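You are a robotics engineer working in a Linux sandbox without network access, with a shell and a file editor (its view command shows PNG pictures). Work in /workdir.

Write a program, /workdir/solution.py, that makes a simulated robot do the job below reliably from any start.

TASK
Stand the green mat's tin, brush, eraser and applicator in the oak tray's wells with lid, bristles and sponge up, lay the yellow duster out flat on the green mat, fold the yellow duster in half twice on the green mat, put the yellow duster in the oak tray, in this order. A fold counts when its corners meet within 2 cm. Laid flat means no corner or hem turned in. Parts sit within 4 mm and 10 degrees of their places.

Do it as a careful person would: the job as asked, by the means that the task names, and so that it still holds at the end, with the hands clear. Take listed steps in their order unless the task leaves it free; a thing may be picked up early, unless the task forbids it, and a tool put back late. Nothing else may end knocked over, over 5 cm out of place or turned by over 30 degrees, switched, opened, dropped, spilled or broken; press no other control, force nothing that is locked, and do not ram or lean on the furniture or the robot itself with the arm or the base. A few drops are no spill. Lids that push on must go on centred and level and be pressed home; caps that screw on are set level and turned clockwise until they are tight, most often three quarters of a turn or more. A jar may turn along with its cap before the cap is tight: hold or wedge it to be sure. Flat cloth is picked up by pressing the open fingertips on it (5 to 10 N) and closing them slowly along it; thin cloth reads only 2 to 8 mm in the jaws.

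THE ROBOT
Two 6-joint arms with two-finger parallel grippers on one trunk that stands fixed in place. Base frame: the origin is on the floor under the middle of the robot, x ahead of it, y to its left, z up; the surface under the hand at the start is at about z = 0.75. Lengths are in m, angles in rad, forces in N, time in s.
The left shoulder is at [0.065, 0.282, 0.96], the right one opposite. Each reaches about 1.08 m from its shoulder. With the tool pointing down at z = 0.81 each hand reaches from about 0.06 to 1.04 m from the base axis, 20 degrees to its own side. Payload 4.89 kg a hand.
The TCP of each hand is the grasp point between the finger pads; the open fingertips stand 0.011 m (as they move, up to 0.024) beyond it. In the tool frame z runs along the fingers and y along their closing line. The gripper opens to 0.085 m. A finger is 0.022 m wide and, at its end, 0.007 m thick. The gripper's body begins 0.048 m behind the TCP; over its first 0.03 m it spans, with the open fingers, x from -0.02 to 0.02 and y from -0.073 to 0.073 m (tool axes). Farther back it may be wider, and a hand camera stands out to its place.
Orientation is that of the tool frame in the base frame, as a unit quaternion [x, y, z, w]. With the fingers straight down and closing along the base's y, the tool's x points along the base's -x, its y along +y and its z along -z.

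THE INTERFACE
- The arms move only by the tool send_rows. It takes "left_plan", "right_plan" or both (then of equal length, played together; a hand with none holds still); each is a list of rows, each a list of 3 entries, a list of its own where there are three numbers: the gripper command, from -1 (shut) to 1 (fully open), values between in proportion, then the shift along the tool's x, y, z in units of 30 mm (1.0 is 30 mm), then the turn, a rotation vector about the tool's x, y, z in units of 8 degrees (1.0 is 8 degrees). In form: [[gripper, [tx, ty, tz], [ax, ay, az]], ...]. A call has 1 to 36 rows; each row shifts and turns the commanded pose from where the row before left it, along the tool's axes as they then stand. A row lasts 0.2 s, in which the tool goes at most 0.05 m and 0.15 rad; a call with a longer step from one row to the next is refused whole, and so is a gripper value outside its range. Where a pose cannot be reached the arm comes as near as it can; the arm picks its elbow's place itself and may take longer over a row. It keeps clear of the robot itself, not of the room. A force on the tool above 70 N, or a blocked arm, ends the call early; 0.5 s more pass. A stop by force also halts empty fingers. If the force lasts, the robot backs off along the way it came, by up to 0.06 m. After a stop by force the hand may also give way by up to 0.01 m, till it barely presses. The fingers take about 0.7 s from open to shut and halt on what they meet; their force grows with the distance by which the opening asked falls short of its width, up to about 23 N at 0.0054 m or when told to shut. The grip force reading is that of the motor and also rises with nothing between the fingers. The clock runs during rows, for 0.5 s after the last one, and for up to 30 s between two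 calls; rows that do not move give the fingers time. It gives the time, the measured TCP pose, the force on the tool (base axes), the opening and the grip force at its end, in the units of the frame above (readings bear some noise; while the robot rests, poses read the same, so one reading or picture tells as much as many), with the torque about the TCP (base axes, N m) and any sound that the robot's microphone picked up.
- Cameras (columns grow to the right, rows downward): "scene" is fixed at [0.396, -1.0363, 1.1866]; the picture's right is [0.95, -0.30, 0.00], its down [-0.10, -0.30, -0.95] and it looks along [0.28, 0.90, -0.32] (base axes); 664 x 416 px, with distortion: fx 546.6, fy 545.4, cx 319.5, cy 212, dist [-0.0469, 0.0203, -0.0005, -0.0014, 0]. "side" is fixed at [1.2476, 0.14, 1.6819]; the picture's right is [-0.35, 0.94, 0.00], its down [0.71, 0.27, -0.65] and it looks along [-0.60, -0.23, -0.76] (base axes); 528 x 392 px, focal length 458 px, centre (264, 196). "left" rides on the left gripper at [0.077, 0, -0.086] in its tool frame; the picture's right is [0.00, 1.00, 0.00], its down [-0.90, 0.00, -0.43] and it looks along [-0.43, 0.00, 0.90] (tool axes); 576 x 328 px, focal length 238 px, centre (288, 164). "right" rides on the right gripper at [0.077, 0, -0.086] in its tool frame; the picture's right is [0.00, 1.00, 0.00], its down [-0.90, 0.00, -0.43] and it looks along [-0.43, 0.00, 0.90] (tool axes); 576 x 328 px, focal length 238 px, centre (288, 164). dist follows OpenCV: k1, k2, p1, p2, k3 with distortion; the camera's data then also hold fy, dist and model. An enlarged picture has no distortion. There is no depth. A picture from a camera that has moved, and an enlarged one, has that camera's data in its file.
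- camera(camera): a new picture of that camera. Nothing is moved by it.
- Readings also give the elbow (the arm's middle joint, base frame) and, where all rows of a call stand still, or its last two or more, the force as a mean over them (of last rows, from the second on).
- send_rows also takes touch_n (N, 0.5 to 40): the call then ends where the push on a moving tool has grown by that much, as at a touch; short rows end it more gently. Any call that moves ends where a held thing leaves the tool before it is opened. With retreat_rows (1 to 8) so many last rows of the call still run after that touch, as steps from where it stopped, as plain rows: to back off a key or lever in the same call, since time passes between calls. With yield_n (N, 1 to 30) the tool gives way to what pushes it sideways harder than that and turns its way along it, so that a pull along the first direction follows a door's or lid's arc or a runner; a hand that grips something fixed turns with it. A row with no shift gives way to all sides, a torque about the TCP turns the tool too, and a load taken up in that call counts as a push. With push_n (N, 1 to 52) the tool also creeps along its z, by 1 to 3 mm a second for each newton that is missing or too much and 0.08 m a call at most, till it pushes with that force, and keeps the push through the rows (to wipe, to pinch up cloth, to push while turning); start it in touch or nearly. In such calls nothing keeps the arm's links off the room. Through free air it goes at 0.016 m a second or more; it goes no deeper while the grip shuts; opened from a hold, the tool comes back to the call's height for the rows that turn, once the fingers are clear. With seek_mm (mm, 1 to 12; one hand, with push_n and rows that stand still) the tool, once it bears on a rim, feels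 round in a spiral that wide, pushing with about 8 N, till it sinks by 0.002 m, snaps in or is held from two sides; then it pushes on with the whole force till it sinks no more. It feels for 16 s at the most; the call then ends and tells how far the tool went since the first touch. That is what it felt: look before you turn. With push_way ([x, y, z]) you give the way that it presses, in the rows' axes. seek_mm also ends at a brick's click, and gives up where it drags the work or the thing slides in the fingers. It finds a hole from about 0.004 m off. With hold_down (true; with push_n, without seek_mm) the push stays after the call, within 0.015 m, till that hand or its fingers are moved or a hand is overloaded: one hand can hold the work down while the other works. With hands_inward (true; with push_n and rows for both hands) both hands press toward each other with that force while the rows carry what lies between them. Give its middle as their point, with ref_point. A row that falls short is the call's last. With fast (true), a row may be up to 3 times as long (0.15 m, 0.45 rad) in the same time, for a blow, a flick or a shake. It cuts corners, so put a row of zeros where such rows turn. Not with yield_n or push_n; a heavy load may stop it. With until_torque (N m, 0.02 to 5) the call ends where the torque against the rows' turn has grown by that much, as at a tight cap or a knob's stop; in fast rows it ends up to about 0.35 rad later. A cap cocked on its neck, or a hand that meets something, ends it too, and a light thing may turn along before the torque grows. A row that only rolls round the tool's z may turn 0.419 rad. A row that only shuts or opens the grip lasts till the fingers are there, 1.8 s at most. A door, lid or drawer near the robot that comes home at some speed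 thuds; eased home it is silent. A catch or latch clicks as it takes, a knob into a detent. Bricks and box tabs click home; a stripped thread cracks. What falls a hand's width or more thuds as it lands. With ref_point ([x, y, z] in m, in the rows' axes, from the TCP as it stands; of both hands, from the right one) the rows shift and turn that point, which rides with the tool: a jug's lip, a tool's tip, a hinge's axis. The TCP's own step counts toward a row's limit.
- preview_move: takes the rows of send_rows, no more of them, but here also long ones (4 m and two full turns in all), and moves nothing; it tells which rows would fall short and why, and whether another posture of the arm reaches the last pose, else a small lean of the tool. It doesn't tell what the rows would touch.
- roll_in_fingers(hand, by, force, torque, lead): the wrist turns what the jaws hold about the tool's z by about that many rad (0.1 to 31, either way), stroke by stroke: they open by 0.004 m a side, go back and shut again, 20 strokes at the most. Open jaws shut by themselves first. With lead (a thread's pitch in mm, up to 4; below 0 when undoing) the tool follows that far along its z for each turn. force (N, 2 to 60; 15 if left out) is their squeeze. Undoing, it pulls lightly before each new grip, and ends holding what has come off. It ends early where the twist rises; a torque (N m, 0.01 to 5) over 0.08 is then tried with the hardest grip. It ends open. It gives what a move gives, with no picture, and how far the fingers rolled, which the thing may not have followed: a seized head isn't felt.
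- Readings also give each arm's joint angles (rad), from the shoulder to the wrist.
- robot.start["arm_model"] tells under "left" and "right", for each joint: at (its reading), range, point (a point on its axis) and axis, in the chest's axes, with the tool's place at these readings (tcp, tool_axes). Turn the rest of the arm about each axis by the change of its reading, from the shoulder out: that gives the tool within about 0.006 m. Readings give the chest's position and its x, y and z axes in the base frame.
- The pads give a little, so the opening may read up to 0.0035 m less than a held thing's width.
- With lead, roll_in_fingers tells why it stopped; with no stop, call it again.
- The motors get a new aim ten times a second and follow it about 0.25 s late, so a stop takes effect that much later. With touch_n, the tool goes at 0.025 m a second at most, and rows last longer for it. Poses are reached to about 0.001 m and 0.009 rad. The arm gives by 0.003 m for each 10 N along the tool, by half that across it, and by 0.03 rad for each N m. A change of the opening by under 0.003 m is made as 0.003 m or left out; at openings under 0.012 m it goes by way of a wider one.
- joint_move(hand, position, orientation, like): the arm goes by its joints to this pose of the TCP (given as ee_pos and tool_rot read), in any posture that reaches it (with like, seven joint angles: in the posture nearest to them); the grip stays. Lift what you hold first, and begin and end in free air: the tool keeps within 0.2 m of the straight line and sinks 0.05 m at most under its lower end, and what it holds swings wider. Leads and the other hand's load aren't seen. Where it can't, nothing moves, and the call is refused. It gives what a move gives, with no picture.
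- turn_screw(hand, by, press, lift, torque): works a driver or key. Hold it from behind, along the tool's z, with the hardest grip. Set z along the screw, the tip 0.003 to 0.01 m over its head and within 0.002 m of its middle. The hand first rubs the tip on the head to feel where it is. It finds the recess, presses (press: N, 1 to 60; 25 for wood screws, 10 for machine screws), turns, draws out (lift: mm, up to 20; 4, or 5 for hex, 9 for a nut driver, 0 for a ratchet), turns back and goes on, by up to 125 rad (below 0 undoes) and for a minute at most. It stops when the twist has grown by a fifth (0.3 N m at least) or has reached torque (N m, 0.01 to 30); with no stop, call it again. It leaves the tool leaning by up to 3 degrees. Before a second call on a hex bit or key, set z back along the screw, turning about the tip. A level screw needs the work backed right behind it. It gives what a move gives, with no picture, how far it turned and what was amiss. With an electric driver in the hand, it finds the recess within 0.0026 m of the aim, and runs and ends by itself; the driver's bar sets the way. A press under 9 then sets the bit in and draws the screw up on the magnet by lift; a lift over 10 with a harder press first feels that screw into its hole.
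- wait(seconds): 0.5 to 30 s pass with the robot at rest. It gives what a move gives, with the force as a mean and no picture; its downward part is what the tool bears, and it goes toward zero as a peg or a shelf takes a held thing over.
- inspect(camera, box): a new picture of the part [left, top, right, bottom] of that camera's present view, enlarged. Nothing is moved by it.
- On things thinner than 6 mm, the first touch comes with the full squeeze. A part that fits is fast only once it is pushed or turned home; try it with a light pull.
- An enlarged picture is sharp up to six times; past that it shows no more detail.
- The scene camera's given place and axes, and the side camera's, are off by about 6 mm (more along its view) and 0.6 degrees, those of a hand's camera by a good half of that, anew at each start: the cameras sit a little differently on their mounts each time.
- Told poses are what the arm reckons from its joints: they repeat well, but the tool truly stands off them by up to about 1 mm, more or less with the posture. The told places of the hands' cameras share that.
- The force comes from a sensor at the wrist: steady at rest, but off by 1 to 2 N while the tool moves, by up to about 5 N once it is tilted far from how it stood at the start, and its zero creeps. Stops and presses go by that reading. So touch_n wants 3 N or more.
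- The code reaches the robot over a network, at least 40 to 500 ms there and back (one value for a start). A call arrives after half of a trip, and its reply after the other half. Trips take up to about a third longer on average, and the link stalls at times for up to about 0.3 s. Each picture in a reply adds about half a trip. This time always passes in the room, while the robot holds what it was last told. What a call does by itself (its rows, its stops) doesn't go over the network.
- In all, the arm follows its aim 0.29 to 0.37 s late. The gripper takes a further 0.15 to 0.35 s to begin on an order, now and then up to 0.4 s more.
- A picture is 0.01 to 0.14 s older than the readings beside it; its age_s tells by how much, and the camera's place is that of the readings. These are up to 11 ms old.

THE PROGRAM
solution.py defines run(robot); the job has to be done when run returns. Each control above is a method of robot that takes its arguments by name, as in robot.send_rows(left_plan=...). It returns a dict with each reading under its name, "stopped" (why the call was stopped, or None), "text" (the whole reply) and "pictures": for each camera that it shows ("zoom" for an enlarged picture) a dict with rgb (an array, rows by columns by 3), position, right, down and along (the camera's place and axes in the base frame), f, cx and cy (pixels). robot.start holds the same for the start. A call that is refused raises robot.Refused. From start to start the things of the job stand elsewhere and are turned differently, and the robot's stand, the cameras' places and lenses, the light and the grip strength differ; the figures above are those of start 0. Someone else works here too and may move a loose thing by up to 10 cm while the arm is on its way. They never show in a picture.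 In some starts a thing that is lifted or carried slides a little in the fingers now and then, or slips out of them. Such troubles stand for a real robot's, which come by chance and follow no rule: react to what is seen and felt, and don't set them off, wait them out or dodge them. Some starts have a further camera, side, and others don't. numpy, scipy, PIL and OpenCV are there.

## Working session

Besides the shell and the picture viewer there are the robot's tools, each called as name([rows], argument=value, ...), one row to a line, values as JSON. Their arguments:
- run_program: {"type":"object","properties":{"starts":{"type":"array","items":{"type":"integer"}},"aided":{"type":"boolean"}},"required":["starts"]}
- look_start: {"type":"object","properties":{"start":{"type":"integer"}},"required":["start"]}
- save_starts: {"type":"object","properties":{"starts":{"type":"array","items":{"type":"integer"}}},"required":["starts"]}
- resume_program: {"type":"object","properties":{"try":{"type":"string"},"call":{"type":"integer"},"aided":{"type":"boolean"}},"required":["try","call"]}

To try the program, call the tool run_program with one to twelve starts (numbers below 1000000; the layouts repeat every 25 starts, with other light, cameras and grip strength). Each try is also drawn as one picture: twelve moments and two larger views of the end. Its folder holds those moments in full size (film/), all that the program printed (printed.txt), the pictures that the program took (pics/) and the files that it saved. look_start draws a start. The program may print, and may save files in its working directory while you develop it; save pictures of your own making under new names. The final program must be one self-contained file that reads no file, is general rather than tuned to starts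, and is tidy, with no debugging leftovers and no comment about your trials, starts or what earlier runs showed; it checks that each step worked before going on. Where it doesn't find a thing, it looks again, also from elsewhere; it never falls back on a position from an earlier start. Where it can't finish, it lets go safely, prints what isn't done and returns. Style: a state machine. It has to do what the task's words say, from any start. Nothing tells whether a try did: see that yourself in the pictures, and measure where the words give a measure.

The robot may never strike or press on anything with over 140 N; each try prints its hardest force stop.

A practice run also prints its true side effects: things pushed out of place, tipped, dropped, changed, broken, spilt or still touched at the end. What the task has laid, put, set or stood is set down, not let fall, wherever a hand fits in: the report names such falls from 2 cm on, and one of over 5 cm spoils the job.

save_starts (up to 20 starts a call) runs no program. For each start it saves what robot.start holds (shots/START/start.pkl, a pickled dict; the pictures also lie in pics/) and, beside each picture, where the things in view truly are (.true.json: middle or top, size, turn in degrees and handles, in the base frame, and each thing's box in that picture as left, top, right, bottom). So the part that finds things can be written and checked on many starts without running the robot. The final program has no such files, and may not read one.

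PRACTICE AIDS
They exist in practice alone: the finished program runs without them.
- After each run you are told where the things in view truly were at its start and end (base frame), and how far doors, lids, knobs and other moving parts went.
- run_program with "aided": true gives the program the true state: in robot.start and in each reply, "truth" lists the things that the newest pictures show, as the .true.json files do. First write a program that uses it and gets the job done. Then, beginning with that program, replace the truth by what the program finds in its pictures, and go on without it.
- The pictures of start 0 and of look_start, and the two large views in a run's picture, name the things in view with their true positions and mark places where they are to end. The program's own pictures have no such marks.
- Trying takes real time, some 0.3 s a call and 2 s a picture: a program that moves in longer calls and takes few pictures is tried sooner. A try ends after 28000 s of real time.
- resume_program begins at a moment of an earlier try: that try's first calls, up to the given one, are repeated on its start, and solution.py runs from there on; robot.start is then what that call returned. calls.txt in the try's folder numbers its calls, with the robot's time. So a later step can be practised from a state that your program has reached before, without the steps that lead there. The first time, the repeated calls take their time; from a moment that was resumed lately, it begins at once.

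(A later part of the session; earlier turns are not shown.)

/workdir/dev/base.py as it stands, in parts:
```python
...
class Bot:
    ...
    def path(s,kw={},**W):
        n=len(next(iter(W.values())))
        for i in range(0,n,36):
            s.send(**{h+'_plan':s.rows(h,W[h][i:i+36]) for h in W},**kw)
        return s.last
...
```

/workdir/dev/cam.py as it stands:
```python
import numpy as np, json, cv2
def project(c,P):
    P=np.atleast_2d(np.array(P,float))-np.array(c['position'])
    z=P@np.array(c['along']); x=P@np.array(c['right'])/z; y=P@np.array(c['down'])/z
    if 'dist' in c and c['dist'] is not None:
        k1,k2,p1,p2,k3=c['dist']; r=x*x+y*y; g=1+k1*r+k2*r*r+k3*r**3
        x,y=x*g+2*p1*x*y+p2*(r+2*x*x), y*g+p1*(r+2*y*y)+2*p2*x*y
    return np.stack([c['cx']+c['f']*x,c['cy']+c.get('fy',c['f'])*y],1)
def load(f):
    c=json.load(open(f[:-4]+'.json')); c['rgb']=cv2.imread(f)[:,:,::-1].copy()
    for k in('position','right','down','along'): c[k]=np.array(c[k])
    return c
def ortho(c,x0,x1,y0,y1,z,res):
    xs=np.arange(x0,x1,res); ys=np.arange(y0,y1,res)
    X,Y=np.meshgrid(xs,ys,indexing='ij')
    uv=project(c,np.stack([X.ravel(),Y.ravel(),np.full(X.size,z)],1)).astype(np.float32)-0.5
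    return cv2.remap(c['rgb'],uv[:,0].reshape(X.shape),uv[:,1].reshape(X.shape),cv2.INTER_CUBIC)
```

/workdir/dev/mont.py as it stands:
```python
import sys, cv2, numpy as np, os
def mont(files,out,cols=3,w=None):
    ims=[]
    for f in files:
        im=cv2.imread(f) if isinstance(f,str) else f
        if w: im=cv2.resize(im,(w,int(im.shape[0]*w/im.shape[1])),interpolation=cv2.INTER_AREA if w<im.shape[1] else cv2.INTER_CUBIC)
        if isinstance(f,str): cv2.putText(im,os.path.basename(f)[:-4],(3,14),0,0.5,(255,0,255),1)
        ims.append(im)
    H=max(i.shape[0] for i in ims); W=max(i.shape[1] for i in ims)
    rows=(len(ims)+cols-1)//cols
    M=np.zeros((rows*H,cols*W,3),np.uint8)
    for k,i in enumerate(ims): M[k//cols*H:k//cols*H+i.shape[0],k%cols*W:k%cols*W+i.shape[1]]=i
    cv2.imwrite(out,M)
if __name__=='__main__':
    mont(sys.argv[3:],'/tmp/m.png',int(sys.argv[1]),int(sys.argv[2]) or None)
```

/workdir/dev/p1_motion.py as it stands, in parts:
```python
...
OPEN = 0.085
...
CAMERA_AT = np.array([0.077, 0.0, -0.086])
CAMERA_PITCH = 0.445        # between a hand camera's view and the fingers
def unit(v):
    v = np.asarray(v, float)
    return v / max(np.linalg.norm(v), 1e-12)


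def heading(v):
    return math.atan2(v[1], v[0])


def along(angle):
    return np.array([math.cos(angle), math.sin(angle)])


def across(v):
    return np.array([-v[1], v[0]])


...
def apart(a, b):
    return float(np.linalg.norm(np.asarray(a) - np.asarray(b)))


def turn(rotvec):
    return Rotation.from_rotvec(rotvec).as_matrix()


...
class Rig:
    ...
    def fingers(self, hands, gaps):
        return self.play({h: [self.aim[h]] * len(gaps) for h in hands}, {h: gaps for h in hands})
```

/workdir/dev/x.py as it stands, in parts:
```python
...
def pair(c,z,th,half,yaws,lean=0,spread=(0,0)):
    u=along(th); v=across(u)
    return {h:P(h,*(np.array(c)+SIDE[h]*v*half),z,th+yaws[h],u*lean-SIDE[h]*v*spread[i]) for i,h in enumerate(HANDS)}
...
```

View /tmp/m.png

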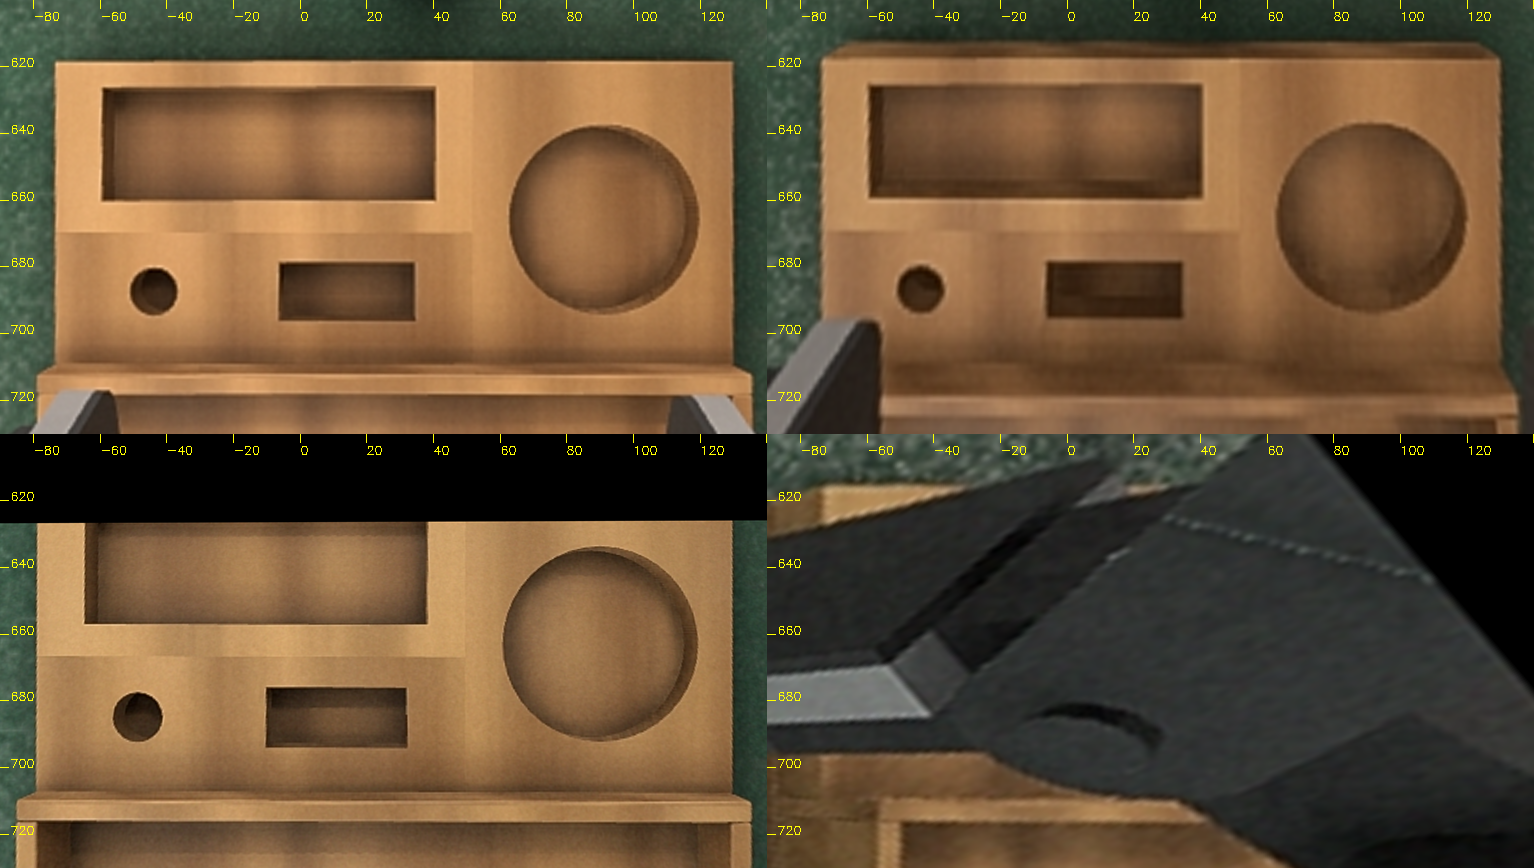

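```bash
cd /workdir
python3 - <<'E'
import sys,json; sys.path.insert(0,'dev')
from cam import *
S={}
for n in range(25):
    T={}
    for cam in ('left','right','scene'):
        for t in json.load(open(f'shots/{n}/pics/000_{cam}.true.json')):
            if 'centre' in t: T[t['name']]=t
            elif t['name']=='oak tray': T['comp']=t
    m=np.array(T['comp']['top'][:2])-[.108,.215]
    pts={'mat':[*(m+[-0.03,-0.1]),.759],'mat2':[*(m+[-0.11,0.25]),.759],'tray':[*(m+[.108,.215]),.765],'block':[*(m+[-.075,.28]),.777],'table':[*(m+[-0.235,0.2]),.75],'table2':[*(m+[0.1,0.37]),.75]}
    if 'red dubbin tin' in T: pts['tin']=np.array(T['red dubbin tin']['centre'])+[0.02,0,.014]
    if 'suede eraser' in T: pts['eraser']=np.array(T['suede eraser']['centre'])+[0,0,.015]
    if 'yellow duster' in T: pts['duster']=T['yellow duster']['centre']
    if 'sponge-tipped applicator' in T: pts['sponge']=np.array(T['sponge-tipped applicator']['centre'])+[0,0,.028]
    for cam in ('left','right'):
        c=load(f'shots/{n}/pics/000_{cam}.png')
        for k,p in pts.items():
            u,v=project(c,p)[0]
            if 5<u<570 and 5<v<200:
                px=np.median(c['rgb'][int(v)-2:int(v)+3,int(u)-2:int(u)+3].reshape(-1,3),0)+4
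                S.setdefault(k,[]).append([np.log(px[0]/px[1]),np.log(px[2]/px[1]),px[1]])
for k,v in S.items():
    v=np.array(v); print(k,len(v),'rg',np.percentile(v[:,0],[0,10,50,90,100]).round(2),'bg',np.percentile(v[:,1],[0,10,50,90,100]).round(2),'G',np.percentile(v[:,2],[0,10,50,90,100]).round())
E
python3 dev/mont.py 5 320 $(for n in 1 2 3 4 5 7 8 9 10 11 12 13 15 16 17 18 19 20 22 23; do echo shots/$n/pics/000_left.png; done)
```

```text
Traceback (most recent call last):
  File "<stdin>", line 9, in <module>
TypeError: string indices must be integers, not 'str'
```

View /tmp/m.png

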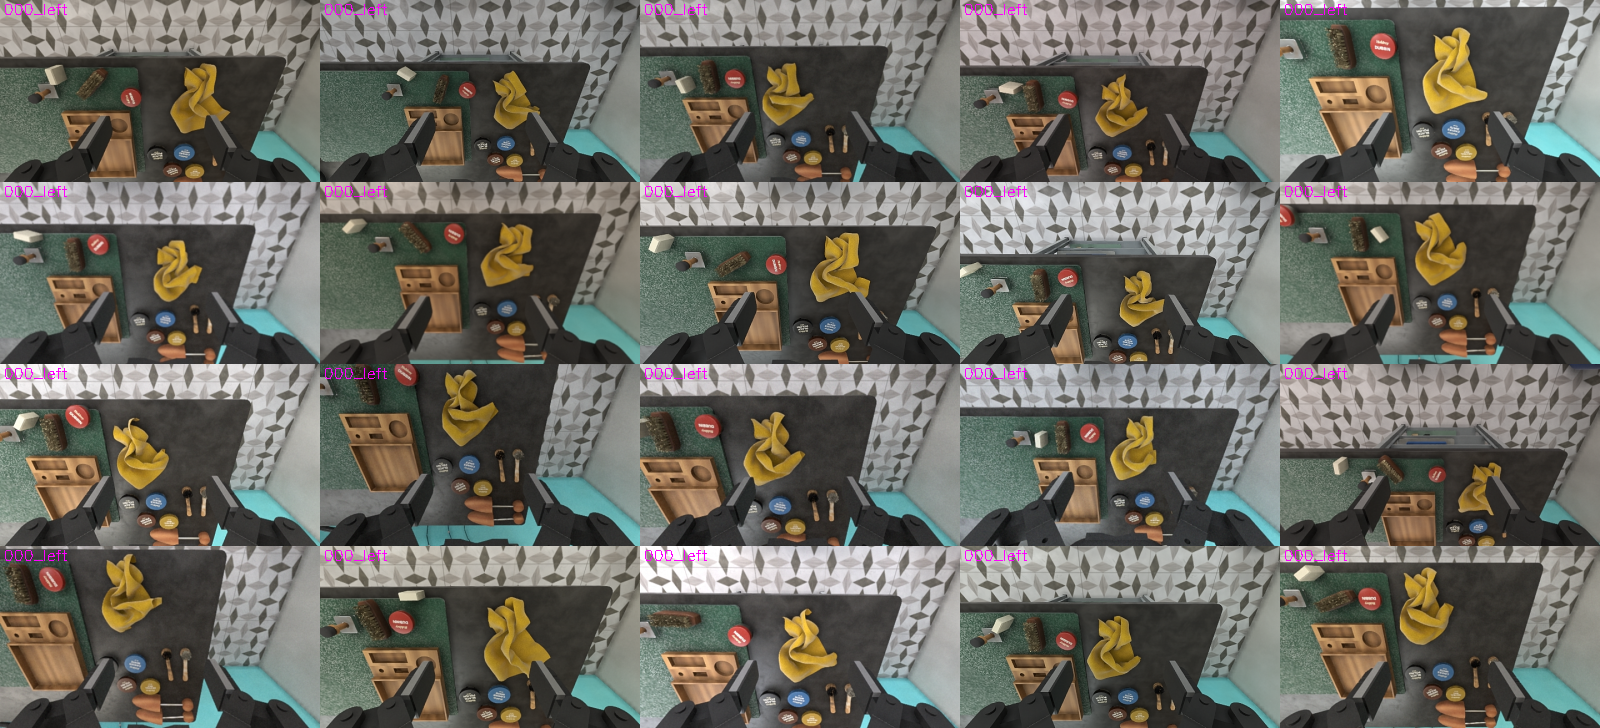

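```bash
cd /workdir; python3 - <<'E'
import sys,json; sys.path.insert(0,'dev')
from cam import *
S={}
for n in range(25):
    T={}
    for cam in ('left','right','scene'):
        J=json.load(open(f'shots/{n}/pics/000_{cam}.true.json'))
        for t in (J['things'] if isinstance(J,dict) else J):
            if 'centre' in t: T[t['name']]=t
            elif t['name']=='oak tray': T['comp']=t
    m=np.array(T['comp']['top'][:2])-[.108,.215]
    pts={'mat':[*(m+[-0.03,-0.1]),.759],'mat2':[*(m+[-0.11,0.25]),.759],'tray':[*(m+[.108,.215]),.765],'block':[*(m+[-.075,.28]),.777],'table':[*(m+[-0.235,0.2]),.75],'table2':[*(m+[0.1,0.37]),.75]}
    if 'red dubbin tin' in T: pts['tin']=np.array(T['red dubbin tin']['centre'])+[0.02,0,.014]
    if 'suede eraser' in T: pts['eraser']=np.array(T['suede eraser']['centre'])+[0,0,.015]
    if 'yellow duster' in T: pts['duster']=T['yellow duster']['centre']
    if 'sponge-tipped applicator' in T: pts['sponge']=np.array(T['sponge-tipped applicator']['centre'])+[0,0,.028]
    if 'goat-hair buffing brush' in T: pts['brush']=np.array(T['goat-hair buffing brush']['centre'])+[0,0,.01]
    print(n,m,*[(k.split()[-1][:3],(np.array(T[k]['centre'][:2])-m).round(3).tolist(),T[k]['yaw'],T[k]['tilt']) for k in ('red dubbin tin','goat-hair buffing brush','suede eraser') if k in T])
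    for cam in ('left','right'):
        c=load(f'shots/{n}/pics/000_{cam}.png')
        for k,p in pts.items():
            u,v=project(c,p)[0]
            if 5<u<570 and 5<v<180:
                px=np.median(c['rgb'][int(v)-2:int(v)+3,int(u)-2:int(u)+3].reshape(-1,3),0)+4
                S.setdefault(k,[]).append([np.log(px[0]/px[1]),np.log(px[2]/px[1]),px[1]])
for k,v in S.items():
    v=np.array(v); print(k,len(v),'rg',np.percentile(v[:,0],[0,10,50,90,100]).round(2),'bg',np.percentile(v[:,1],[0,10,50,90,100]).round(2),'G',np.percentile(v[:,2],[0,10,50,90,100]).round())
E
```

```text
0 [ 0.7  -0.19] ('tin', [-0.179, 0.308], 77.0, 0) ('bru', [-0.16, 0.227], -4.0, 0) ('era', [-0.173, 0.172], 10.0, 0)
1 [ 0.85 -0.09] ('tin', [-0.141, 0.331], -167.0, 0) ('bru', [-0.18, 0.228], -46.0, 0) ('era', [-0.209, 0.145], 1.0, 0)
2 [ 0.85 -0.09] ('tin', [-0.161, 0.346], -132.0, 0) ('bru', [-0.161, 0.256], 159.0, 0) ('era', [-0.219, 0.158], -128.0, 0)
3 [ 0.85 -0.14] ('tin', [-0.158, 0.305], -90.0, 0) ('bru', [-0.16, 0.227], -4.0, 0) ('era', [-0.141, 0.152], -175.0, 0)
4 [ 0.85 -0.29] ('tin', [-0.152, 0.331], -107.0, 0) ('bru', [-0.16, 0.227], -4.0, 0) ('era', [-0.193, 0.174], -102.0, 0)
5 [ 0.7  -0.14] ('tin', [-0.164, 0.326], 81.0, 0) ('bru', [-0.16, 0.227], -4.0, 0) ('era', [-0.218, 0.052], -158.0, 0)
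6 [ 0.75 -0.24] ('tin', [-0.201, 0.335], -114.0, 0) ('bru', [-0.137, 0.219], 79.0, 0) ('era', [-0.152, 0.146], 3.0, 0)
7 [ 0.75 -0.09] ('tin', [-0.194, 0.305], 130.0, 0) ('bru', [-0.16, 0.227], -4.0, 0) ('era', [-0.217, 0.117], -106.0, 0)
8 [ 0.75 -0.24] ('tin', [-0.191, 0.319], -118.0, 0) ('bru', [-0.178, 0.204], -144.0, 0) ('era', [-0.213, 0.038], -55.0, 0)
9 [ 0.75 -0.24] ('tin', [-0.148, 0.325], 9.0, 0) ('bru', [-0.148, 0.203], -61.0, 0) ('era', [-0.207, 0.036], 139.0, 0)
10 [ 0.85 -0.09] ('tin', [-0.19, 0.317], -69.0, 0) ('bru', [-0.16, 0.227], -4.0, 0) ('era', [-0.214, 0.037], 119.0, 0)
11 [ 0.75 -0.24] ('tin', [-0.214, 0.025], -155.0, 0) ('bru', [-0.16, 0.227], -4.0, 0) ('era', [-0.163, 0.292], 32.0, 0)
12 [ 0.8  -0.14] ('tin', [-0.205, 0.305], 38.0, 0) ('bru', [-0.16, 0.227], -4.0, 0) ('era', [-0.194, 0.17], -43.0, 0)
13 [ 0.7  -0.19] ('tin', [-0.187, 0.345], 53.0, 0) ('bru', [-0.16, 0.227], -4.0, 0) ('era', [-0.215, 0.042], -125.0, 0)
14 [ 0.75 -0.19] ('tin', [-0.181, 0.357], -39.0, 19) ('bru', [-0.194, 0.24], -123.0, 0) ('era', [-0.158, 0.163], -10.0, 0)
15 [ 0.85 -0.14] ('tin', [-0.177, 0.345], -96.0, 0) ('bru', [-0.16, 0.227], -4.0, 0) ('era', [-0.173, 0.179], 157.0, 0)
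16 [ 0.75 -0.24] ('tin', [-0.177, 0.312], -45.0, 0) ('bru', [-0.16, 0.227], -4.0, 0) ('era', [-0.158, 0.163], -10.0, 0)
17 [ 0.85 -0.09] ('tin', [-0.176, 0.328], 155.0, 0) ('bru', [-0.19, 0.179], -147.0, 0) ('era', [-0.209, 0.025], 170.0, 0)
18 [ 0.8  -0.19] ('tin', [-0.174, 0.313], -157.0, 0) ('bru', [-0.16, 0.227], -4.0, 0) ('era', [-0.21, 0.139], 61.0, 0)
19 [ 0.85 -0.14] ('tin', [-0.167, 0.247], -95.0, 0) ('bru', [-0.169, 0.177], 11.0, 0) ('era', [-0.229, 0.282], 91.0, 0)
20 [ 0.8  -0.24] ('tin', [-0.146, 0.349], -142.0, 0) ('bru', [-0.189, 0.197], -93.0, 0) ('era', [-0.211, 0.073], -71.0, 0)
21 [ 0.7  -0.19] ('tin', [-0.188, 0.335], -125.0, 0) ('bru', [-0.16, 0.227], -4.0, 0) ('era', [-0.178, 0.153], -10.0, 0)
22 [ 0.85 -0.14] ('tin', [-0.145, 0.315], -124.0, 0) ('bru', [-0.16, 0.227], -4.0, 0) ('era', [-0.196, 0.152], 140.0, 0)
23 [ 0.75 -0.29] ('tin', [-0.158, 0.305], -90.0, 0) ('bru', [-0.152, 0.21], -70.0, 0) ('era', [-0.219, 0.172], -61.0, 0)
24 [ 0.75 -0.19] ('tin', [-0.209, 0.305], -81.0, 0) ('bru', [-0.16, 0.227], -4.0, 0) ('era', [-0.158, 0.163], -10.0, 0)
mat2 38 rg [-0.38 -0.27 -0.21  0.12  0.34] bg [-0.33 -0.29 -0.19 -0.13 -0.1 ] G [ 49.  63.  76.  97. 140.]
block 27 rg [0.18 0.25 0.27 0.31 0.34] bg [-0.48 -0.46 -0.43 -0.36 -0.3 ] G [103. 122. 143. 167. 181.]
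tin 36 rg [0.38 0.54 0.86 1.   1.11] bg [-0.23 -0.19 -0.14 -0.04 -0.01] G [ 42.  54.  65.  98. 143.]
eraser 37 rg [-0.05  0.    0.03  0.07  0.08] bg [-0.21 -0.14 -0.11 -0.06 -0.03] G [120. 172. 220. 258. 259.]
duster 24 rg [0.14 0.21 0.25 0.3  0.35] bg [-1.31 -1.24 -1.01 -0.72 -0.58] G [ 37.  58.  84. 141. 158.]
brush 42 rg [0.02 0.08 0.11 0.15 0.16] bg [-0.45 -0.38 -0.32 -0.28 -0.25] G [ 39.  45.  64.  86. 101.]
mat 11 rg [-0.38 -0.34 -0.32 -0.18 -0.13] bg [-0.2  -0.19 -0.17 -0.17 -0.11] G [ 87.  88. 105. 126. 136.]
sponge 31 rg [-0.08 -0.03  0.    0.04  0.05] bg [-0.07 -0.03  0.    0.03  0.09] G [52. 57. 70. 78. 88.]
table 43 rg [-0.06  0.    0.03  0.06  0.1 ] bg [-0.15 -0.11 -0.05 -0.01  0.04] G [37. 39. 56. 75. 95.]
table2 1 rg [0. 0. 0. 0. 0.] bg [-0.01 -0.01 -0.01 -0.01 -0.01] G [71. 71. 71. 71. 71.]
```

```bash
cd /workdir; python3 - <<'E'
import pickle,numpy as np
from scipy.spatial.transform import Rotation as Ro
for n in range(0,25,2):
    s=pickle.load(open(f'shots/{n}/start.pkl','rb')); o=[]
    for h in ('left','right'):
        p=s['pictures'][h]; R=Ro.from_quat(s[h+'_tool_rot']).as_matrix(); t=np.array(s[h+'_ee_pos'])
        o+=[t.round(2),(R.T@(np.array(p['position'])-t)).round(3),(R.T@np.array(p['along'])).round(2),p['f'],p['rgb'].shape[:2],'dist' in p]
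    print(n,*o,s['chest position'],list(s['pictures']))
E
```

```text
0 [0.62 0.31 1.03] [ 0.076  0.    -0.086] [-0.43 -0.    0.9 ] 238.4 (328, 576) False [ 0.65 -0.19  1.01] [ 0.078  0.    -0.087] [-0.43 -0.    0.9 ] 238.4 (328, 576) False [0.0001, 0.0, 0.9599] ['scene', 'right', 'left', 'side']
2 [0.58 0.3  1.1 ] [ 0.077  0.    -0.086] [-0.43  0.    0.9 ] 238.4 (328, 576) False [ 0.55 -0.1   1.08] [ 0.076 -0.    -0.087] [-0.43 -0.    0.9 ] 238.4 (328, 576) False [0.0, -0.0, 0.9598] ['scene', 'right', 'left', 'side']
4 [0.58 0.2  1.05] [ 0.076 -0.001 -0.086] [-0.43 -0.    0.9 ] 238.4 (328, 576) False [ 0.64 -0.38  1.04] [ 0.077  0.001 -0.088] [-0.43 -0.    0.9 ] 238.4 (328, 576) False [-0.0001, 0.0, 0.9601] ['scene', 'right', 'left', 'side']
6 [0.58 0.19 1.07] [ 0.077 -0.    -0.086] [-0.43 -0.    0.9 ] 238.4 (328, 576) False [ 0.6  -0.29  1.07] [ 0.077 -0.    -0.087] [-0.43  0.    0.9 ] 238.4 (328, 576) False [0.0001, 0.0002, 0.96] ['scene', 'right', 'left', 'side']
8 [0.57 0.15 1.09] [ 0.077  0.001 -0.086] [-0.43 -0.    0.9 ] 238.4 (328, 576) False [ 0.57 -0.29  1.04] [ 0.077 -0.001 -0.088] [-0.43 -0.    0.9 ] 238.4 (328, 576) False [-0.0001, 0.0, 0.9599] ['scene', 'right', 'left', 'side']
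10 [0.56 0.38 1.04] [ 0.076 -0.    -0.086] [-0.43  0.    0.9 ] 238.4 (328, 576) False [ 0.55 -0.1   1.11] [ 0.077  0.    -0.087] [-0.43  0.    0.9 ] 238.4 (328, 576) False [0.0001, -0.0, 0.9598] ['scene', 'right', 'left', 'side']
12 [0.61 0.37 1.04] [ 0.076  0.    -0.086] [-0.43 -0.    0.9 ] 238.4 (328, 576) False [ 0.58 -0.12  1.03] [ 0.077 -0.    -0.087] [-0.43 -0.    0.9 ] 238.4 (328, 576) False [-0.0001, 0.0, 0.9599] ['scene', 'right', 'left', 'side']
14 [0.57 0.33 1.09] [ 0.077 -0.    -0.086] [-0.43 -0.    0.9 ] 238.4 (328, 576) False [ 0.54 -0.14  1.03] [ 0.076  0.    -0.087] [-0.43 -0.    0.9 ] 238.4 (328, 576) False [-0.0001, 0.0001, 0.96] ['scene', 'right', 'left', 'side']
16 [0.54 0.16 1.07] [ 0.077  0.    -0.086] [-0.43  0.    0.9 ] 238.4 (328, 576) False [ 0.69 -0.29  1.03] [ 0.077  0.001 -0.087] [-0.43  0.    0.9 ] 238.4 (328, 576) False [-0.0001, 0.0001, 0.9601] ['scene', 'right', 'left', 'side']
18 [0.69 0.4  1.06] [ 0.078 -0.001 -0.086] [-0.43  0.    0.9 ] 238.4 (328, 576) False [ 0.69 -0.19  1.  ] [ 0.076 -0.    -0.087] [-0.43  0.    0.9 ] 238.4 (328, 576) False [0.0001, 0.0001, 0.96] ['scene', 'right', 'left', 'side']
20 [0.59 0.27 1.  ] [ 0.077 -0.001 -0.086] [-0.43 -0.    0.9 ] 238.4 (328, 576) False [ 0.71 -0.32  1.  ] [ 0.077  0.001 -0.087] [-0.43 -0.    0.9 ] 238.4 (328, 576) False [0.0, -0.0002, 0.9599] ['scene', 'right', 'left', 'side']
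22 [0.61 0.33 1.03] [ 0.077 -0.    -0.086] [-0.43  0.    0.9 ] 238.4 (328, 576) False [ 0.66 -0.14  1.03] [ 0.076  0.    -0.087] [-0.43  0.    0.9 ] 238.4 (328, 576) False [-0.0001, -0.0, 0.9599] ['scene', 'right', 'left', 'side']
24 [0.58 0.35 1.04] [ 0.078 -0.    -0.086] [-0.43  0.    0.9 ] 238.4 (328, 576) False [ 0.6  -0.26  1.08] [ 0.077 -0.    -0.087] [-0.43  0.    0.9 ] 238.4 (328, 576) False [0.0, -0.0001, 0.9599] ['scene', 'right', 'left', 'side']
```

```bash
cd /workdir; python3 - <<'E'
import pickle,numpy as np
from scipy.spatial.transform import Rotation as Ro
np.set_printoptions(suppress=True,linewidth=160)
D=pickle.load(open('runs/034_start0/data.pkl','rb'))['D']
for k,d in D.items():
    if k.endswith('_z'): continue
    p=d['pic']; t,R=d['pose']
    print(k,d['hand'],t.round(3),((R.T@(np.array(p['position'])-t))*1000).round(1),(R.T@np.array(p['along'])).round(4),(R.T@np.array(p['right'])).round(4),p.get('age_s'))
E
```

```text
over_l left [0.6  0.25 1.12] [ 76.4  -0.1 -86. ] [-0.4316  0.0008  0.902 ] [-0.0006  1.     -0.0011] 0.048
over_r right [ 0.6   -0.25   1.119] [ 77.2   0.1 -87.9] [-0.4304 -0.0012  0.9027] [-0.0004  1.      0.0012] 0.046
cal_left_0 left [ 0.55 -0.19  0.92] [ 77.6  -0.4 -85.9] [-0.4298  0.0008  0.9029] [-0.0012  1.     -0.0016] 0.045
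cal_left_1 left [ 0.501 -0.127  0.921] [ 76.7   0.7 -86.1] [-0.432  -0.0008  0.9018] [-0.0015  0.9999  0.0002] 0.044
cal_left_2 left [ 0.55 -0.19  0.92] [ 76.1  -0.9 -86.1] [-0.4311 -0.0002  0.9023] [0.0007 1.     0.0004] 0.032
cal_left_3 left [ 0.55  -0.189  1.05 ] [ 76.6   0.6 -86.1] [-0.4307 -0.0003  0.9025] [0.0006 1.     0.0006] 0.019
wells_left left [0.74  0.025 0.924] [ 75.7   0.8 -85.4] [-0.4316 -0.0002  0.902 ] [-0.0002  1.     -0.    ] 0.026
dubbin tin left [0.598 0.118 0.914] [ 76.1  -0.1 -86.9] [-0.4298  0.0011  0.9029] [ 0.0001  1.     -0.0011] 0.051
buffing brush left [0.617 0.038 0.915] [ 76.   -0.  -85.8] [-0.4305 -0.0025  0.9026] [-0.0003  1.      0.0025] 0.025
suede eraser left [ 0.604 -0.018  0.914] [ 76.    0.1 -86.1] [-0.4315 -0.0015  0.9021] [-0.0003  1.      0.0015] 0.032
sponge-tipped left [ 0.619 -0.092  0.914] [ 76.3  -0.  -86.1] [-0.4305 -0.0012  0.9026] [-0.0007  1.      0.001 ] 0.04
heap left [0.682 0.263 0.975] [ 75.8   0.3 -86. ] [-0.4308  0.0006  0.9025] [-0.0004  1.     -0.0009] 0.041
wells2 left [0.821 0.026 0.926] [ 75.9   0.4 -85.9] [-0.4316 -0.001   0.9021] [-0.0004  1.      0.0009] 0.04
cal_right_0 right [ 0.651 -0.309  0.919] [ 76.9  -0.8 -87.3] [-0.4308  0.0001  0.9024] [0.0009 1.     0.0004] 0.024
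cal_right_1 right [ 0.572 -0.324  0.919] [ 76.6   0.7 -87.7] [-0.4297 -0.0001  0.903 ] [-0.0013  1.     -0.0005] 0.022
cal_right_2 right [ 0.65 -0.31  0.92] [ 76.    0.2 -87.2] [-0.4295 -0.0006  0.9031] [-0.0005  1.      0.0004] 0.041
cal_right_3 right [ 0.65 -0.31  1.05] [ 77.3   0.2 -87.5] [-0.4306  0.0012  0.9026] [ 0.0017  1.     -0.0005] 0.028
wells_right right [0.74  0.025 0.924] [ 77.3   0.4 -87.6] [-0.4296 -0.0002  0.9031] [-0.0007  1.     -0.    ] 0.029
```

```bash
cd /workdir; cat runs/034_start0/pics/018_left.json; echo; cat runs/034_start0/pics/019_zoom.json; echo
cat > dev/p2_vision.py <<'E'
from p1_motion import *  # build: drop


# ---------------------------------------------------------------- pictures

class Picture:
    """A hand camera's picture. `error` is the shift and turn by which the camera sits off its mount."""

    def __init__(self, data, error, gap=OPEN):
        self.rgb = np.asarray(data["rgb"], np.float32)[..., :3]
        self.f, self.middle, self.gap = data["f"], np.array([data["cx"], data["cy"]]), gap
        self.told = np.array(data["position"]), np.column_stack([data[k] for k in ("right", "down", "along")])
        self.correct(error)

    def correct(self, error):
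        position, axes = self.told
        self.position, self.axes = position + axes @ error[:3], axes @ turn(error[3:])

    def pixels(self, points):
        local = (np.asarray(points) - self.position) @ self.axes
        return self.middle + self.f * local[..., :2] / np.maximum(local[..., 2:], 1e-3)

    def rays(self, pixels):
        flat = (np.asarray(pixels) - self.middle) / self.f
        return np.concatenate([flat, np.ones_like(flat[..., :1])], -1) @ self.axes.T

    def ground(self, pixels, z):
        rays = self.rays(pixels)
        return self.position + rays * ((z - self.position[2]) / rays[..., 2])[..., None]

    def clear(self, pixels):
        """Which pixels lie in the picture and do not show the hand's own fingers."""
        size = np.array(self.rgb.shape[1::-1])
        side, down = np.moveaxis((pixels - self.middle) / self.f, -1, 0)
        sin, cos = math.sin(CAMERA_PITCH), math.cos(CAMERA_PITCH)
        scale = (CAMERA_AT[0] - 0.015) / np.maximum(sin + down * cos, 1e-6)
        back = 0.028 - CAMERA_AT[2] - scale * (cos - down * sin)
        hidden = (back > 0) & (np.abs(side) * scale < self.gap / 2 + 0.016 + 0.8 * back)
        return np.all((pixels > 1) & (pixels < size - 1), -1) & ~hidden

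    def sample(self, points):
        """Colours at a grid of points, and which of these are in view."""
        pixels = self.pixels(points)
        grid = np.clip(pixels - 0.5, -9, 9999).astype(np.float32)
        rgb = cv2.remap(self.rgb, grid[..., 0], grid[..., 1], cv2.INTER_LINEAR, borderMode=cv2.BORDER_REPLICATE)
        return rgb, self.clear(pixels)


class Colours:
    """Sorts pixels by their ratios of red and blue to green, which the light changes little."""

    def __init__(self, rgb, seen=True, blur=0.8):
        red, green, blue = np.moveaxis(np.log(cv2.GaussianBlur(rgb, (0, 0), blur) + 4.0), -1, 0)
        warm, cool = red - green, blue - green
        self.warm, self.cool, self.light = warm, cool, np.exp(green)
        self.green = seen & (warm < -0.11) & (cool < -0.03)
        self.red = seen & (warm > 0.55) & (cool > -0.4)
        self.yellow = seen & (cool < -0.62) & (warm > -0.05) & (warm < 0.5) & (cool + warm < -0.42)
        self.wood = seen & (warm > 0.13) & (warm < 0.55) & (cool < -0.22) & ~self.yellow
        self.grey = seen & (np.abs(warm) < 0.11) & (np.abs(cool + 0.05) < 0.2)


class Chart(Colours):
    """Pictures laid out from above on the level z; rows run along x, columns along y."""

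    def __init__(self, pictures, centre, half, z, cell):
        self.origin, self.cell, self.z = np.asarray(centre)[:2] - half, cell, z
        shape = np.round(2 * np.ones(2) * half / cell).astype(int) + 1
        self.xy = self.place(np.moveaxis(np.indices(shape), 0, -1))
        self.rgb, self.seen = np.zeros((*shape, 3), np.float32), np.zeros(shape, bool)
        for picture in pictures:
            rgb, seen = picture.sample(np.dstack([self.xy, np.full(shape, z)]))
            self.rgb[~self.seen] = rgb[~self.seen]
            self.seen |= seen
        super().__init__(self.rgb, self.seen)

    def place(self, index):
        return self.origin + self.cell * np.asarray(index, float)

    def value(self, layer, xy):
        index = np.moveaxis((np.asarray(xy) - self.origin) / self.cell, -1, 0)
        flat = ndimage.map_coordinates(layer.astype(np.float32), index.reshape(2, -1), order=1)
        return flat.reshape(index.shape[1:])

    def disc(self, radius):
        size = 2 * max(1, round(radius / self.cell)) + 1
        return cv2.getStructuringElement(cv2.MORPH_ELLIPSE, (size, size))

    def blobs(self, mask, close=0.0, trim=0.0):
        """The mask's filled patches, with gaps closed and thin parts trimmed, the largest first."""
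        mask = mask.astype(np.uint8)
        if close:
            mask = cv2.morphologyEx(mask, cv2.MORPH_CLOSE, self.disc(close))
        mask = ndimage.binary_fill_holes(mask).astype(np.uint8)
        if trim:
            mask = cv2.morphologyEx(mask, cv2.MORPH_OPEN, self.disc(trim))
        labels, count = ndimage.label(mask)
        order = np.argsort(-np.bincount(labels.ravel())[1:])[:12]
        return [Blob(self, labels == k + 1) for k in order] if count else []


class Blob:
    """A patch of a chart, with its outline and the smallest rectangle round it."""

    def __init__(self, chart, mask):
        self.chart, self.mask = chart, mask
        self.area = float(mask.sum()) * chart.cell ** 2
        self.centre = chart.xy[mask].mean(0)
        contour = max(cv2.findContours(mask.astype(np.uint8), cv2.RETR_EXTERNAL, cv2.CHAIN_APPROX_NONE)[0], key=len)
        self.outline = chart.place(contour[:, 0, ::-1])
        box = chart.place(cv2.boxPoints(cv2.minAreaRect(contour))[:, ::-1])
        short, long = sorted([box[1] - box[0], box[2] - box[1]], key=np.linalg.norm)
        self.frame = Frame(box.mean(0), heading(long))
        self.length, self.width = (float(np.linalg.norm(side)) + chart.cell for side in (long, short))
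        self.whole = bool(ndimage.binary_erosion(chart.seen, iterations=2)[mask].all())


class Frame:
    """A place and heading on the table."""

    def __init__(self, centre, angle):
        self.centre, self.angle = np.array(centre, float), float(angle)
        self.axes = np.array([along(angle), across(along(angle))])

    def out(self, local):
        return self.centre + np.asarray(local) @ self.axes

    def into(self, xy):
        return (np.asarray(xy) - self.centre) @ self.axes.T
E
cat > dev/p3_tray.py <<'E'
from p2_vision import *  # build: drop


# ---------------------------------------------------------------- the tray

TABLE_Z, MAT_Z = 0.750, 0.759
MAT_SIZE = np.array([0.44, 0.70])
TRAY_SIZE = np.array([0.292, 0.206])
FLOOR_Z, BLOCK_Z, WALL_Z = MAT_Z + 0.006, MAT_Z + 0.018, MAT_Z + 0.030
BLOCK_END = -0.054          # in the tray's frame: the wells lie before this, the compartment behind
COMPARTMENT = np.array([0.046, 0.0])
WELLS = {                   # middle, then diameter or size, in the tray's frame
    "tin": ((-0.0980, 0.0640), (0.0575,)),
    "brush": ((-0.1208, -0.0381), (0.0340, 0.1014)),
    "eraser": ((-0.0760, -0.0143), (0.0178, 0.0414)),
    "applicator": ((-0.0760, -0.0731), (0.0144,)),
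}


def tray_rims():
    """Points on the tray's top edges: x, y, z, then the level direction off the top face."""
    rims = []

    def line(start, end, z):
        start, end = np.array(start), np.array(end)
        way, length = unit(end - start), apart(start, end)
        for s in np.linspace(0.003, length - 0.003, max(4, round(length / 0.005))):
            rims.append([*(start + way * s), z, *across(way)])

    for middle, size in WELLS.values():
        if len(size) == 1:
            for angle in np.linspace(0, 2 * math.pi, max(16, round(size[0] * 630)), endpoint=False):
                rims.append([*(middle + along(angle) * size[0] / 2), BLOCK_Z, *-along(angle)])
        else:
            box = middle + np.array([[-1, -1], [1, -1], [1, 1], [-1, 1]]) * size / 2
            for k in range(4):
                line(box[k - 1], box[k], BLOCK_Z)
    x, y = TRAY_SIZE / 2
    line((-x, -y), (-x, y), BLOCK_Z)
    line((-x, y), (BLOCK_END - 0.008, y), BLOCK_Z)
    line((BLOCK_END - 0.008, -y), (-x, -y), BLOCK_Z)
    line((BLOCK_END, y), (x, y), WALL_Z)
    line((x, y), (x, -y), WALL_Z)
    line((x, -y), (BLOCK_END, -y), WALL_Z)
    return np.array(rims)


RIMS = tray_rims()


def spot_tray(pictures):
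    """The tray's rough frame: where its outline best covers wood and has none round it."""
    chart = Chart(pictures, (0.8, 0.0), np.array([0.44, 0.72]), BLOCK_Z + 0.006, 0.004)
    wood = np.where(chart.seen, 2.0 * chart.wood - 1.0, 0.0).astype(np.float32)
    offsets = (np.moveaxis(np.indices((101, 101)), 0, -1) - 50) * chart.cell
    best = (-1.0, None)
    for angle in np.radians(np.arange(-90, 90, 3)):
        beyond = (np.abs(Frame((0, 0), angle).into(offsets)) - TRAY_SIZE / 2).max(-1)
        shape = (1.0 * (beyond < 0) - 1.0 * ((beyond > 0) & (beyond < 0.02))).astype(np.float32)
        fit = cv2.filter2D(wood, -1, shape / np.abs(shape).sum(), borderType=cv2.BORDER_CONSTANT)
        index = np.unravel_index(fit.argmax(), fit.shape)
        best = max(best, (fit[index], Frame(chart.place(index), angle)), key=lambda pair: pair[0])
    if best[0] < 0.5:
        return None
    ends = [Frame(best[1].centre, best[1].angle + half_turn) for half_turn in (0.0, math.pi)]
    return max((match_rims(picture, end, 0.02) for picture in pictures for end in ends), key=lambda m: m[0])[1]


def match_rims(picture, tray, reach):
    """Slides and turns the tray's frame to where its rims best match a picture; gives score and frame."""
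    shifts = np.moveaxis(np.indices((25, 25)), 0, -1).reshape(-1, 2) * reach / 12 - reach
    turns = np.linspace(-1, 1, 9) * reach * 3
    pivot = tray.out((-0.1, 0.0))
    score = np.zeros((len(turns), len(shifts)))
    for z in (BLOCK_Z, WALL_Z):
        rims = RIMS[RIMS[:, 2] == z]
        chart = Chart([picture], tray.centre, 0.2, z, 0.0007)
        shade = cv2.GaussianBlur(np.log(chart.rgb[..., 0] + 8), (0, 0), 0.6 + reach * 70)
        slopes = [slope * ndimage.binary_erosion(chart.seen, iterations=3) for slope in np.gradient(shade)]
        for k, extra in enumerate(turns):
            frame = Frame(pivot + along(tray.angle + extra) * 0.1, tray.angle + extra)
            xy, off = frame.out(rims[:, :2]) + shifts[:, None], rims[:, 3:] @ frame.axes
            drop = -sum(chart.value(slopes[i], xy) * off[:, i] for i in range(2))
            score[k] += np.clip(drop, -0.05, 0.05).sum(1)
    k, j = np.unravel_index(score.argmax(), score.shape)
    angle = tray.angle + turns[k]
    return score[k, j], Frame(pivot + along(angle) * 0.1 + shifts[j], angle)


def trace_rims(picture, tray, reach):
    """The rim points that a picture shows within `reach` of their places, and their pixels."""
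    steps = np.arange(-reach - 0.0008, reach + 0.00081, 0.0001)
    xy, off = tray.out(RIMS[:, :2]), RIMS[:, 3:] @ tray.axes
    shade, seen = 0.0, True
    for aside in (-0.0012, -0.0006, 0.0, 0.0006, 0.0012):
        line = (xy + aside * off[:, ::-1] * [-1, 1])[:, None] + steps[:, None] * off[:, None]
        rgb, clear = picture.sample(np.dstack([line, RIMS[:, 2:3] + 0 * steps]))
        shade, seen = shade + rgb[..., 0], seen & clear.all(1)
    drop = -ndimage.gaussian_filter1d(shade, 3.0, axis=1, order=1)[:, 8:-8] / shade.max(1, keepdims=True)
    peak = drop.argmax(1)
    good = seen & (drop.max(1) > 0.008) & (peak > 0) & (peak < drop.shape[1] - 1)
    found = np.column_stack([xy + steps[peak + 8, None] * off, RIMS[:, 2]])
    return RIMS[good], picture.pixels(found[good])


def fit_tray(pictures, tray, error=None, reach=0.012):
    """The tray's exact frame, and the number of rim points that agree with it.

    Given a first guess of the camera's error, that is fitted as well, and comes back third.
    """
    def misses(values):
        frame = Frame(values[:2], values[2])
        found = [values[3:] / [0.004, 0.004, 0.004, 0.008, 0.008, 0.008] * 0.0002] if error is not None else []
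        for picture, (rims, pixels) in zip(pictures, traces):
            if error is not None:
                picture.correct(values[3:])
            seen = frame.into(picture.ground(pixels, rims[:, 2])[:, :2])
            found.append(((seen - rims[:, :2]) * rims[:, 3:]).sum(1))
        return np.concatenate(found)

    frames = [match_rims(picture, tray, reach)[1] for picture in pictures]
    values = np.array([*frames[0].centre, frames[0].angle, *([] if error is None else error)])
    for window in (0.003, 0.0015, 0.001):
        traces = [trace_rims(picture, frame, window) for picture, frame in zip(pictures, frames)]
        if sum(len(rims) for rims, _ in traces) < 20:
            return tray, 0, error
        values = optimize.least_squares(misses, values, loss="cauchy", f_scale=window / 4, x_scale=0.001).x
        agreeing = int((np.abs(misses(values)) < 0.0006).sum())
        frames = [Frame(values[:2], values[2])] * len(pictures)
    return frames[0], agreeing, None if error is None else values[3:]
E
cat > dev/off.py <<'E'
import json,cv2,numpy as np,glob,sys,time
np.set_printoptions(suppress=True,linewidth=170)
def data(f):
    c=json.load(open(f[:-4]+'.json')); c['rgb']=cv2.imread(f)[:,:,::-1].copy(); return c
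def pics(run,pat='*'): return sorted(f for f in glob.glob(f'/workdir/runs/{run}/pics/{pat}.png'))
def show(ims,cols=3,w=520):
    out=[]
    for im in ims:
        im=np.clip(im,0,255).astype(np.uint8)
        if im.ndim==2: im=np.dstack([im]*3)
        out.append(cv2.resize(im,(w,int(w*im.shape[0]/im.shape[1])),interpolation=cv2.INTER_AREA))
    H=max(i.shape[0] for i in out); out=[np.vstack([i,np.zeros((H-i.shape[0],w,3),np.uint8)]) for i in out]
    while len(out)%cols: out.append(out[0]*0)
    cv2.imwrite('/tmp/m.png',np.vstack([np.hstack(out[k:k+cols]) for k in range(0,len(out),cols)])[:,:,::-1])
E
cat > /tmp/t.py <<'E'
import sys; sys.path.insert(0,'/workdir/dev')
from p3_tray import *; from off import *
Z=np.zeros(6); ims=[]
for run,m in [('034_start0',(.7,-.19)),('034_start1',(.85,-.09)),('034_start6',(.75,-.24)),('034_start14',(.75,-.19))]:
    t=time.time(); over=[Picture(data(f),Z) for f in pics(run,'00[23]_*')]
    tray=spot_tray(over); true=np.array(m)+[.062,.215]; print(run,(tray.centre-true).round(4),round(tray.angle,3),time.time()-t)
    P=[Picture(data(f),Z) for f in pics(run,'*left')[2:]+pics(run,'*zoom')[:1]]
    P=[p for p in P if len(trace_rims(p,tray,0.003)[0])>60]
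    t=time.time(); fr,n,e=fit_tray(P,tray,Z); print('  ',len(P),((fr.centre-true)*1000).round(2),round(fr.angle,4),n,(e*1000).round(1),time.time()-t)
    if run=='034_start0':
        for p in P[-4:]:
            im=cv2.resize(p.rgb,None,fx=1,fy=1); r,px=trace_rims(p,fr,0.001)
            g=np.moveaxis(np.indices(im.shape[:2]),0,-1)[...,::-1]+.5; im[~p.clear(g)]*=np.float32([1,.5,1.5])
            for q in px: im[int(q[1]),int(q[0])]=(0,255,255)
            ims.append(im)
show(ims,2,700)
E
python3 /tmp/t.py
```

```text
{"position": [0.6649, 0.0258, 1.0104], "right": [0.0002, 1.0, -0.0], "down": [0.9046, -0.0002, 0.4262], "along": [0.4262, -0.0002, -0.9046], "f": 238.4, "cx": 288.0, "cy": 164.0, "age_s": 0.026}
{"position": [0.6644, 0.0253, 1.0106], "right": [0.0012, 1.0, 0.0005], "down": [0.9042, -0.0014, 0.4271], "along": [0.4271, -0.0001, -0.9042], "f": 456.3, "cx": 290.9, "cy": 313.8, "age_s": 0.032}
034_start0 [0.0013 0.0043] 0.0 1.2960870265960693
   10 [1.24 2.08] 0.0019 1353 [ 0.2  1.  -2.7  4.  -4.3 -3.3] 2.94205904006958Traceback (most recent call last):
  File "/tmp/t.py", line 6, in <module>
    tray=spot_tray(over); true=np.array(m)+[.062,.215]; print(run,(tray.centre-true).round(4),round(tray.angle,3),time.time()-t)
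                                                                   ^^^^^^^^^^^
AttributeError: 'NoneType' object has no attribute 'centre'
```

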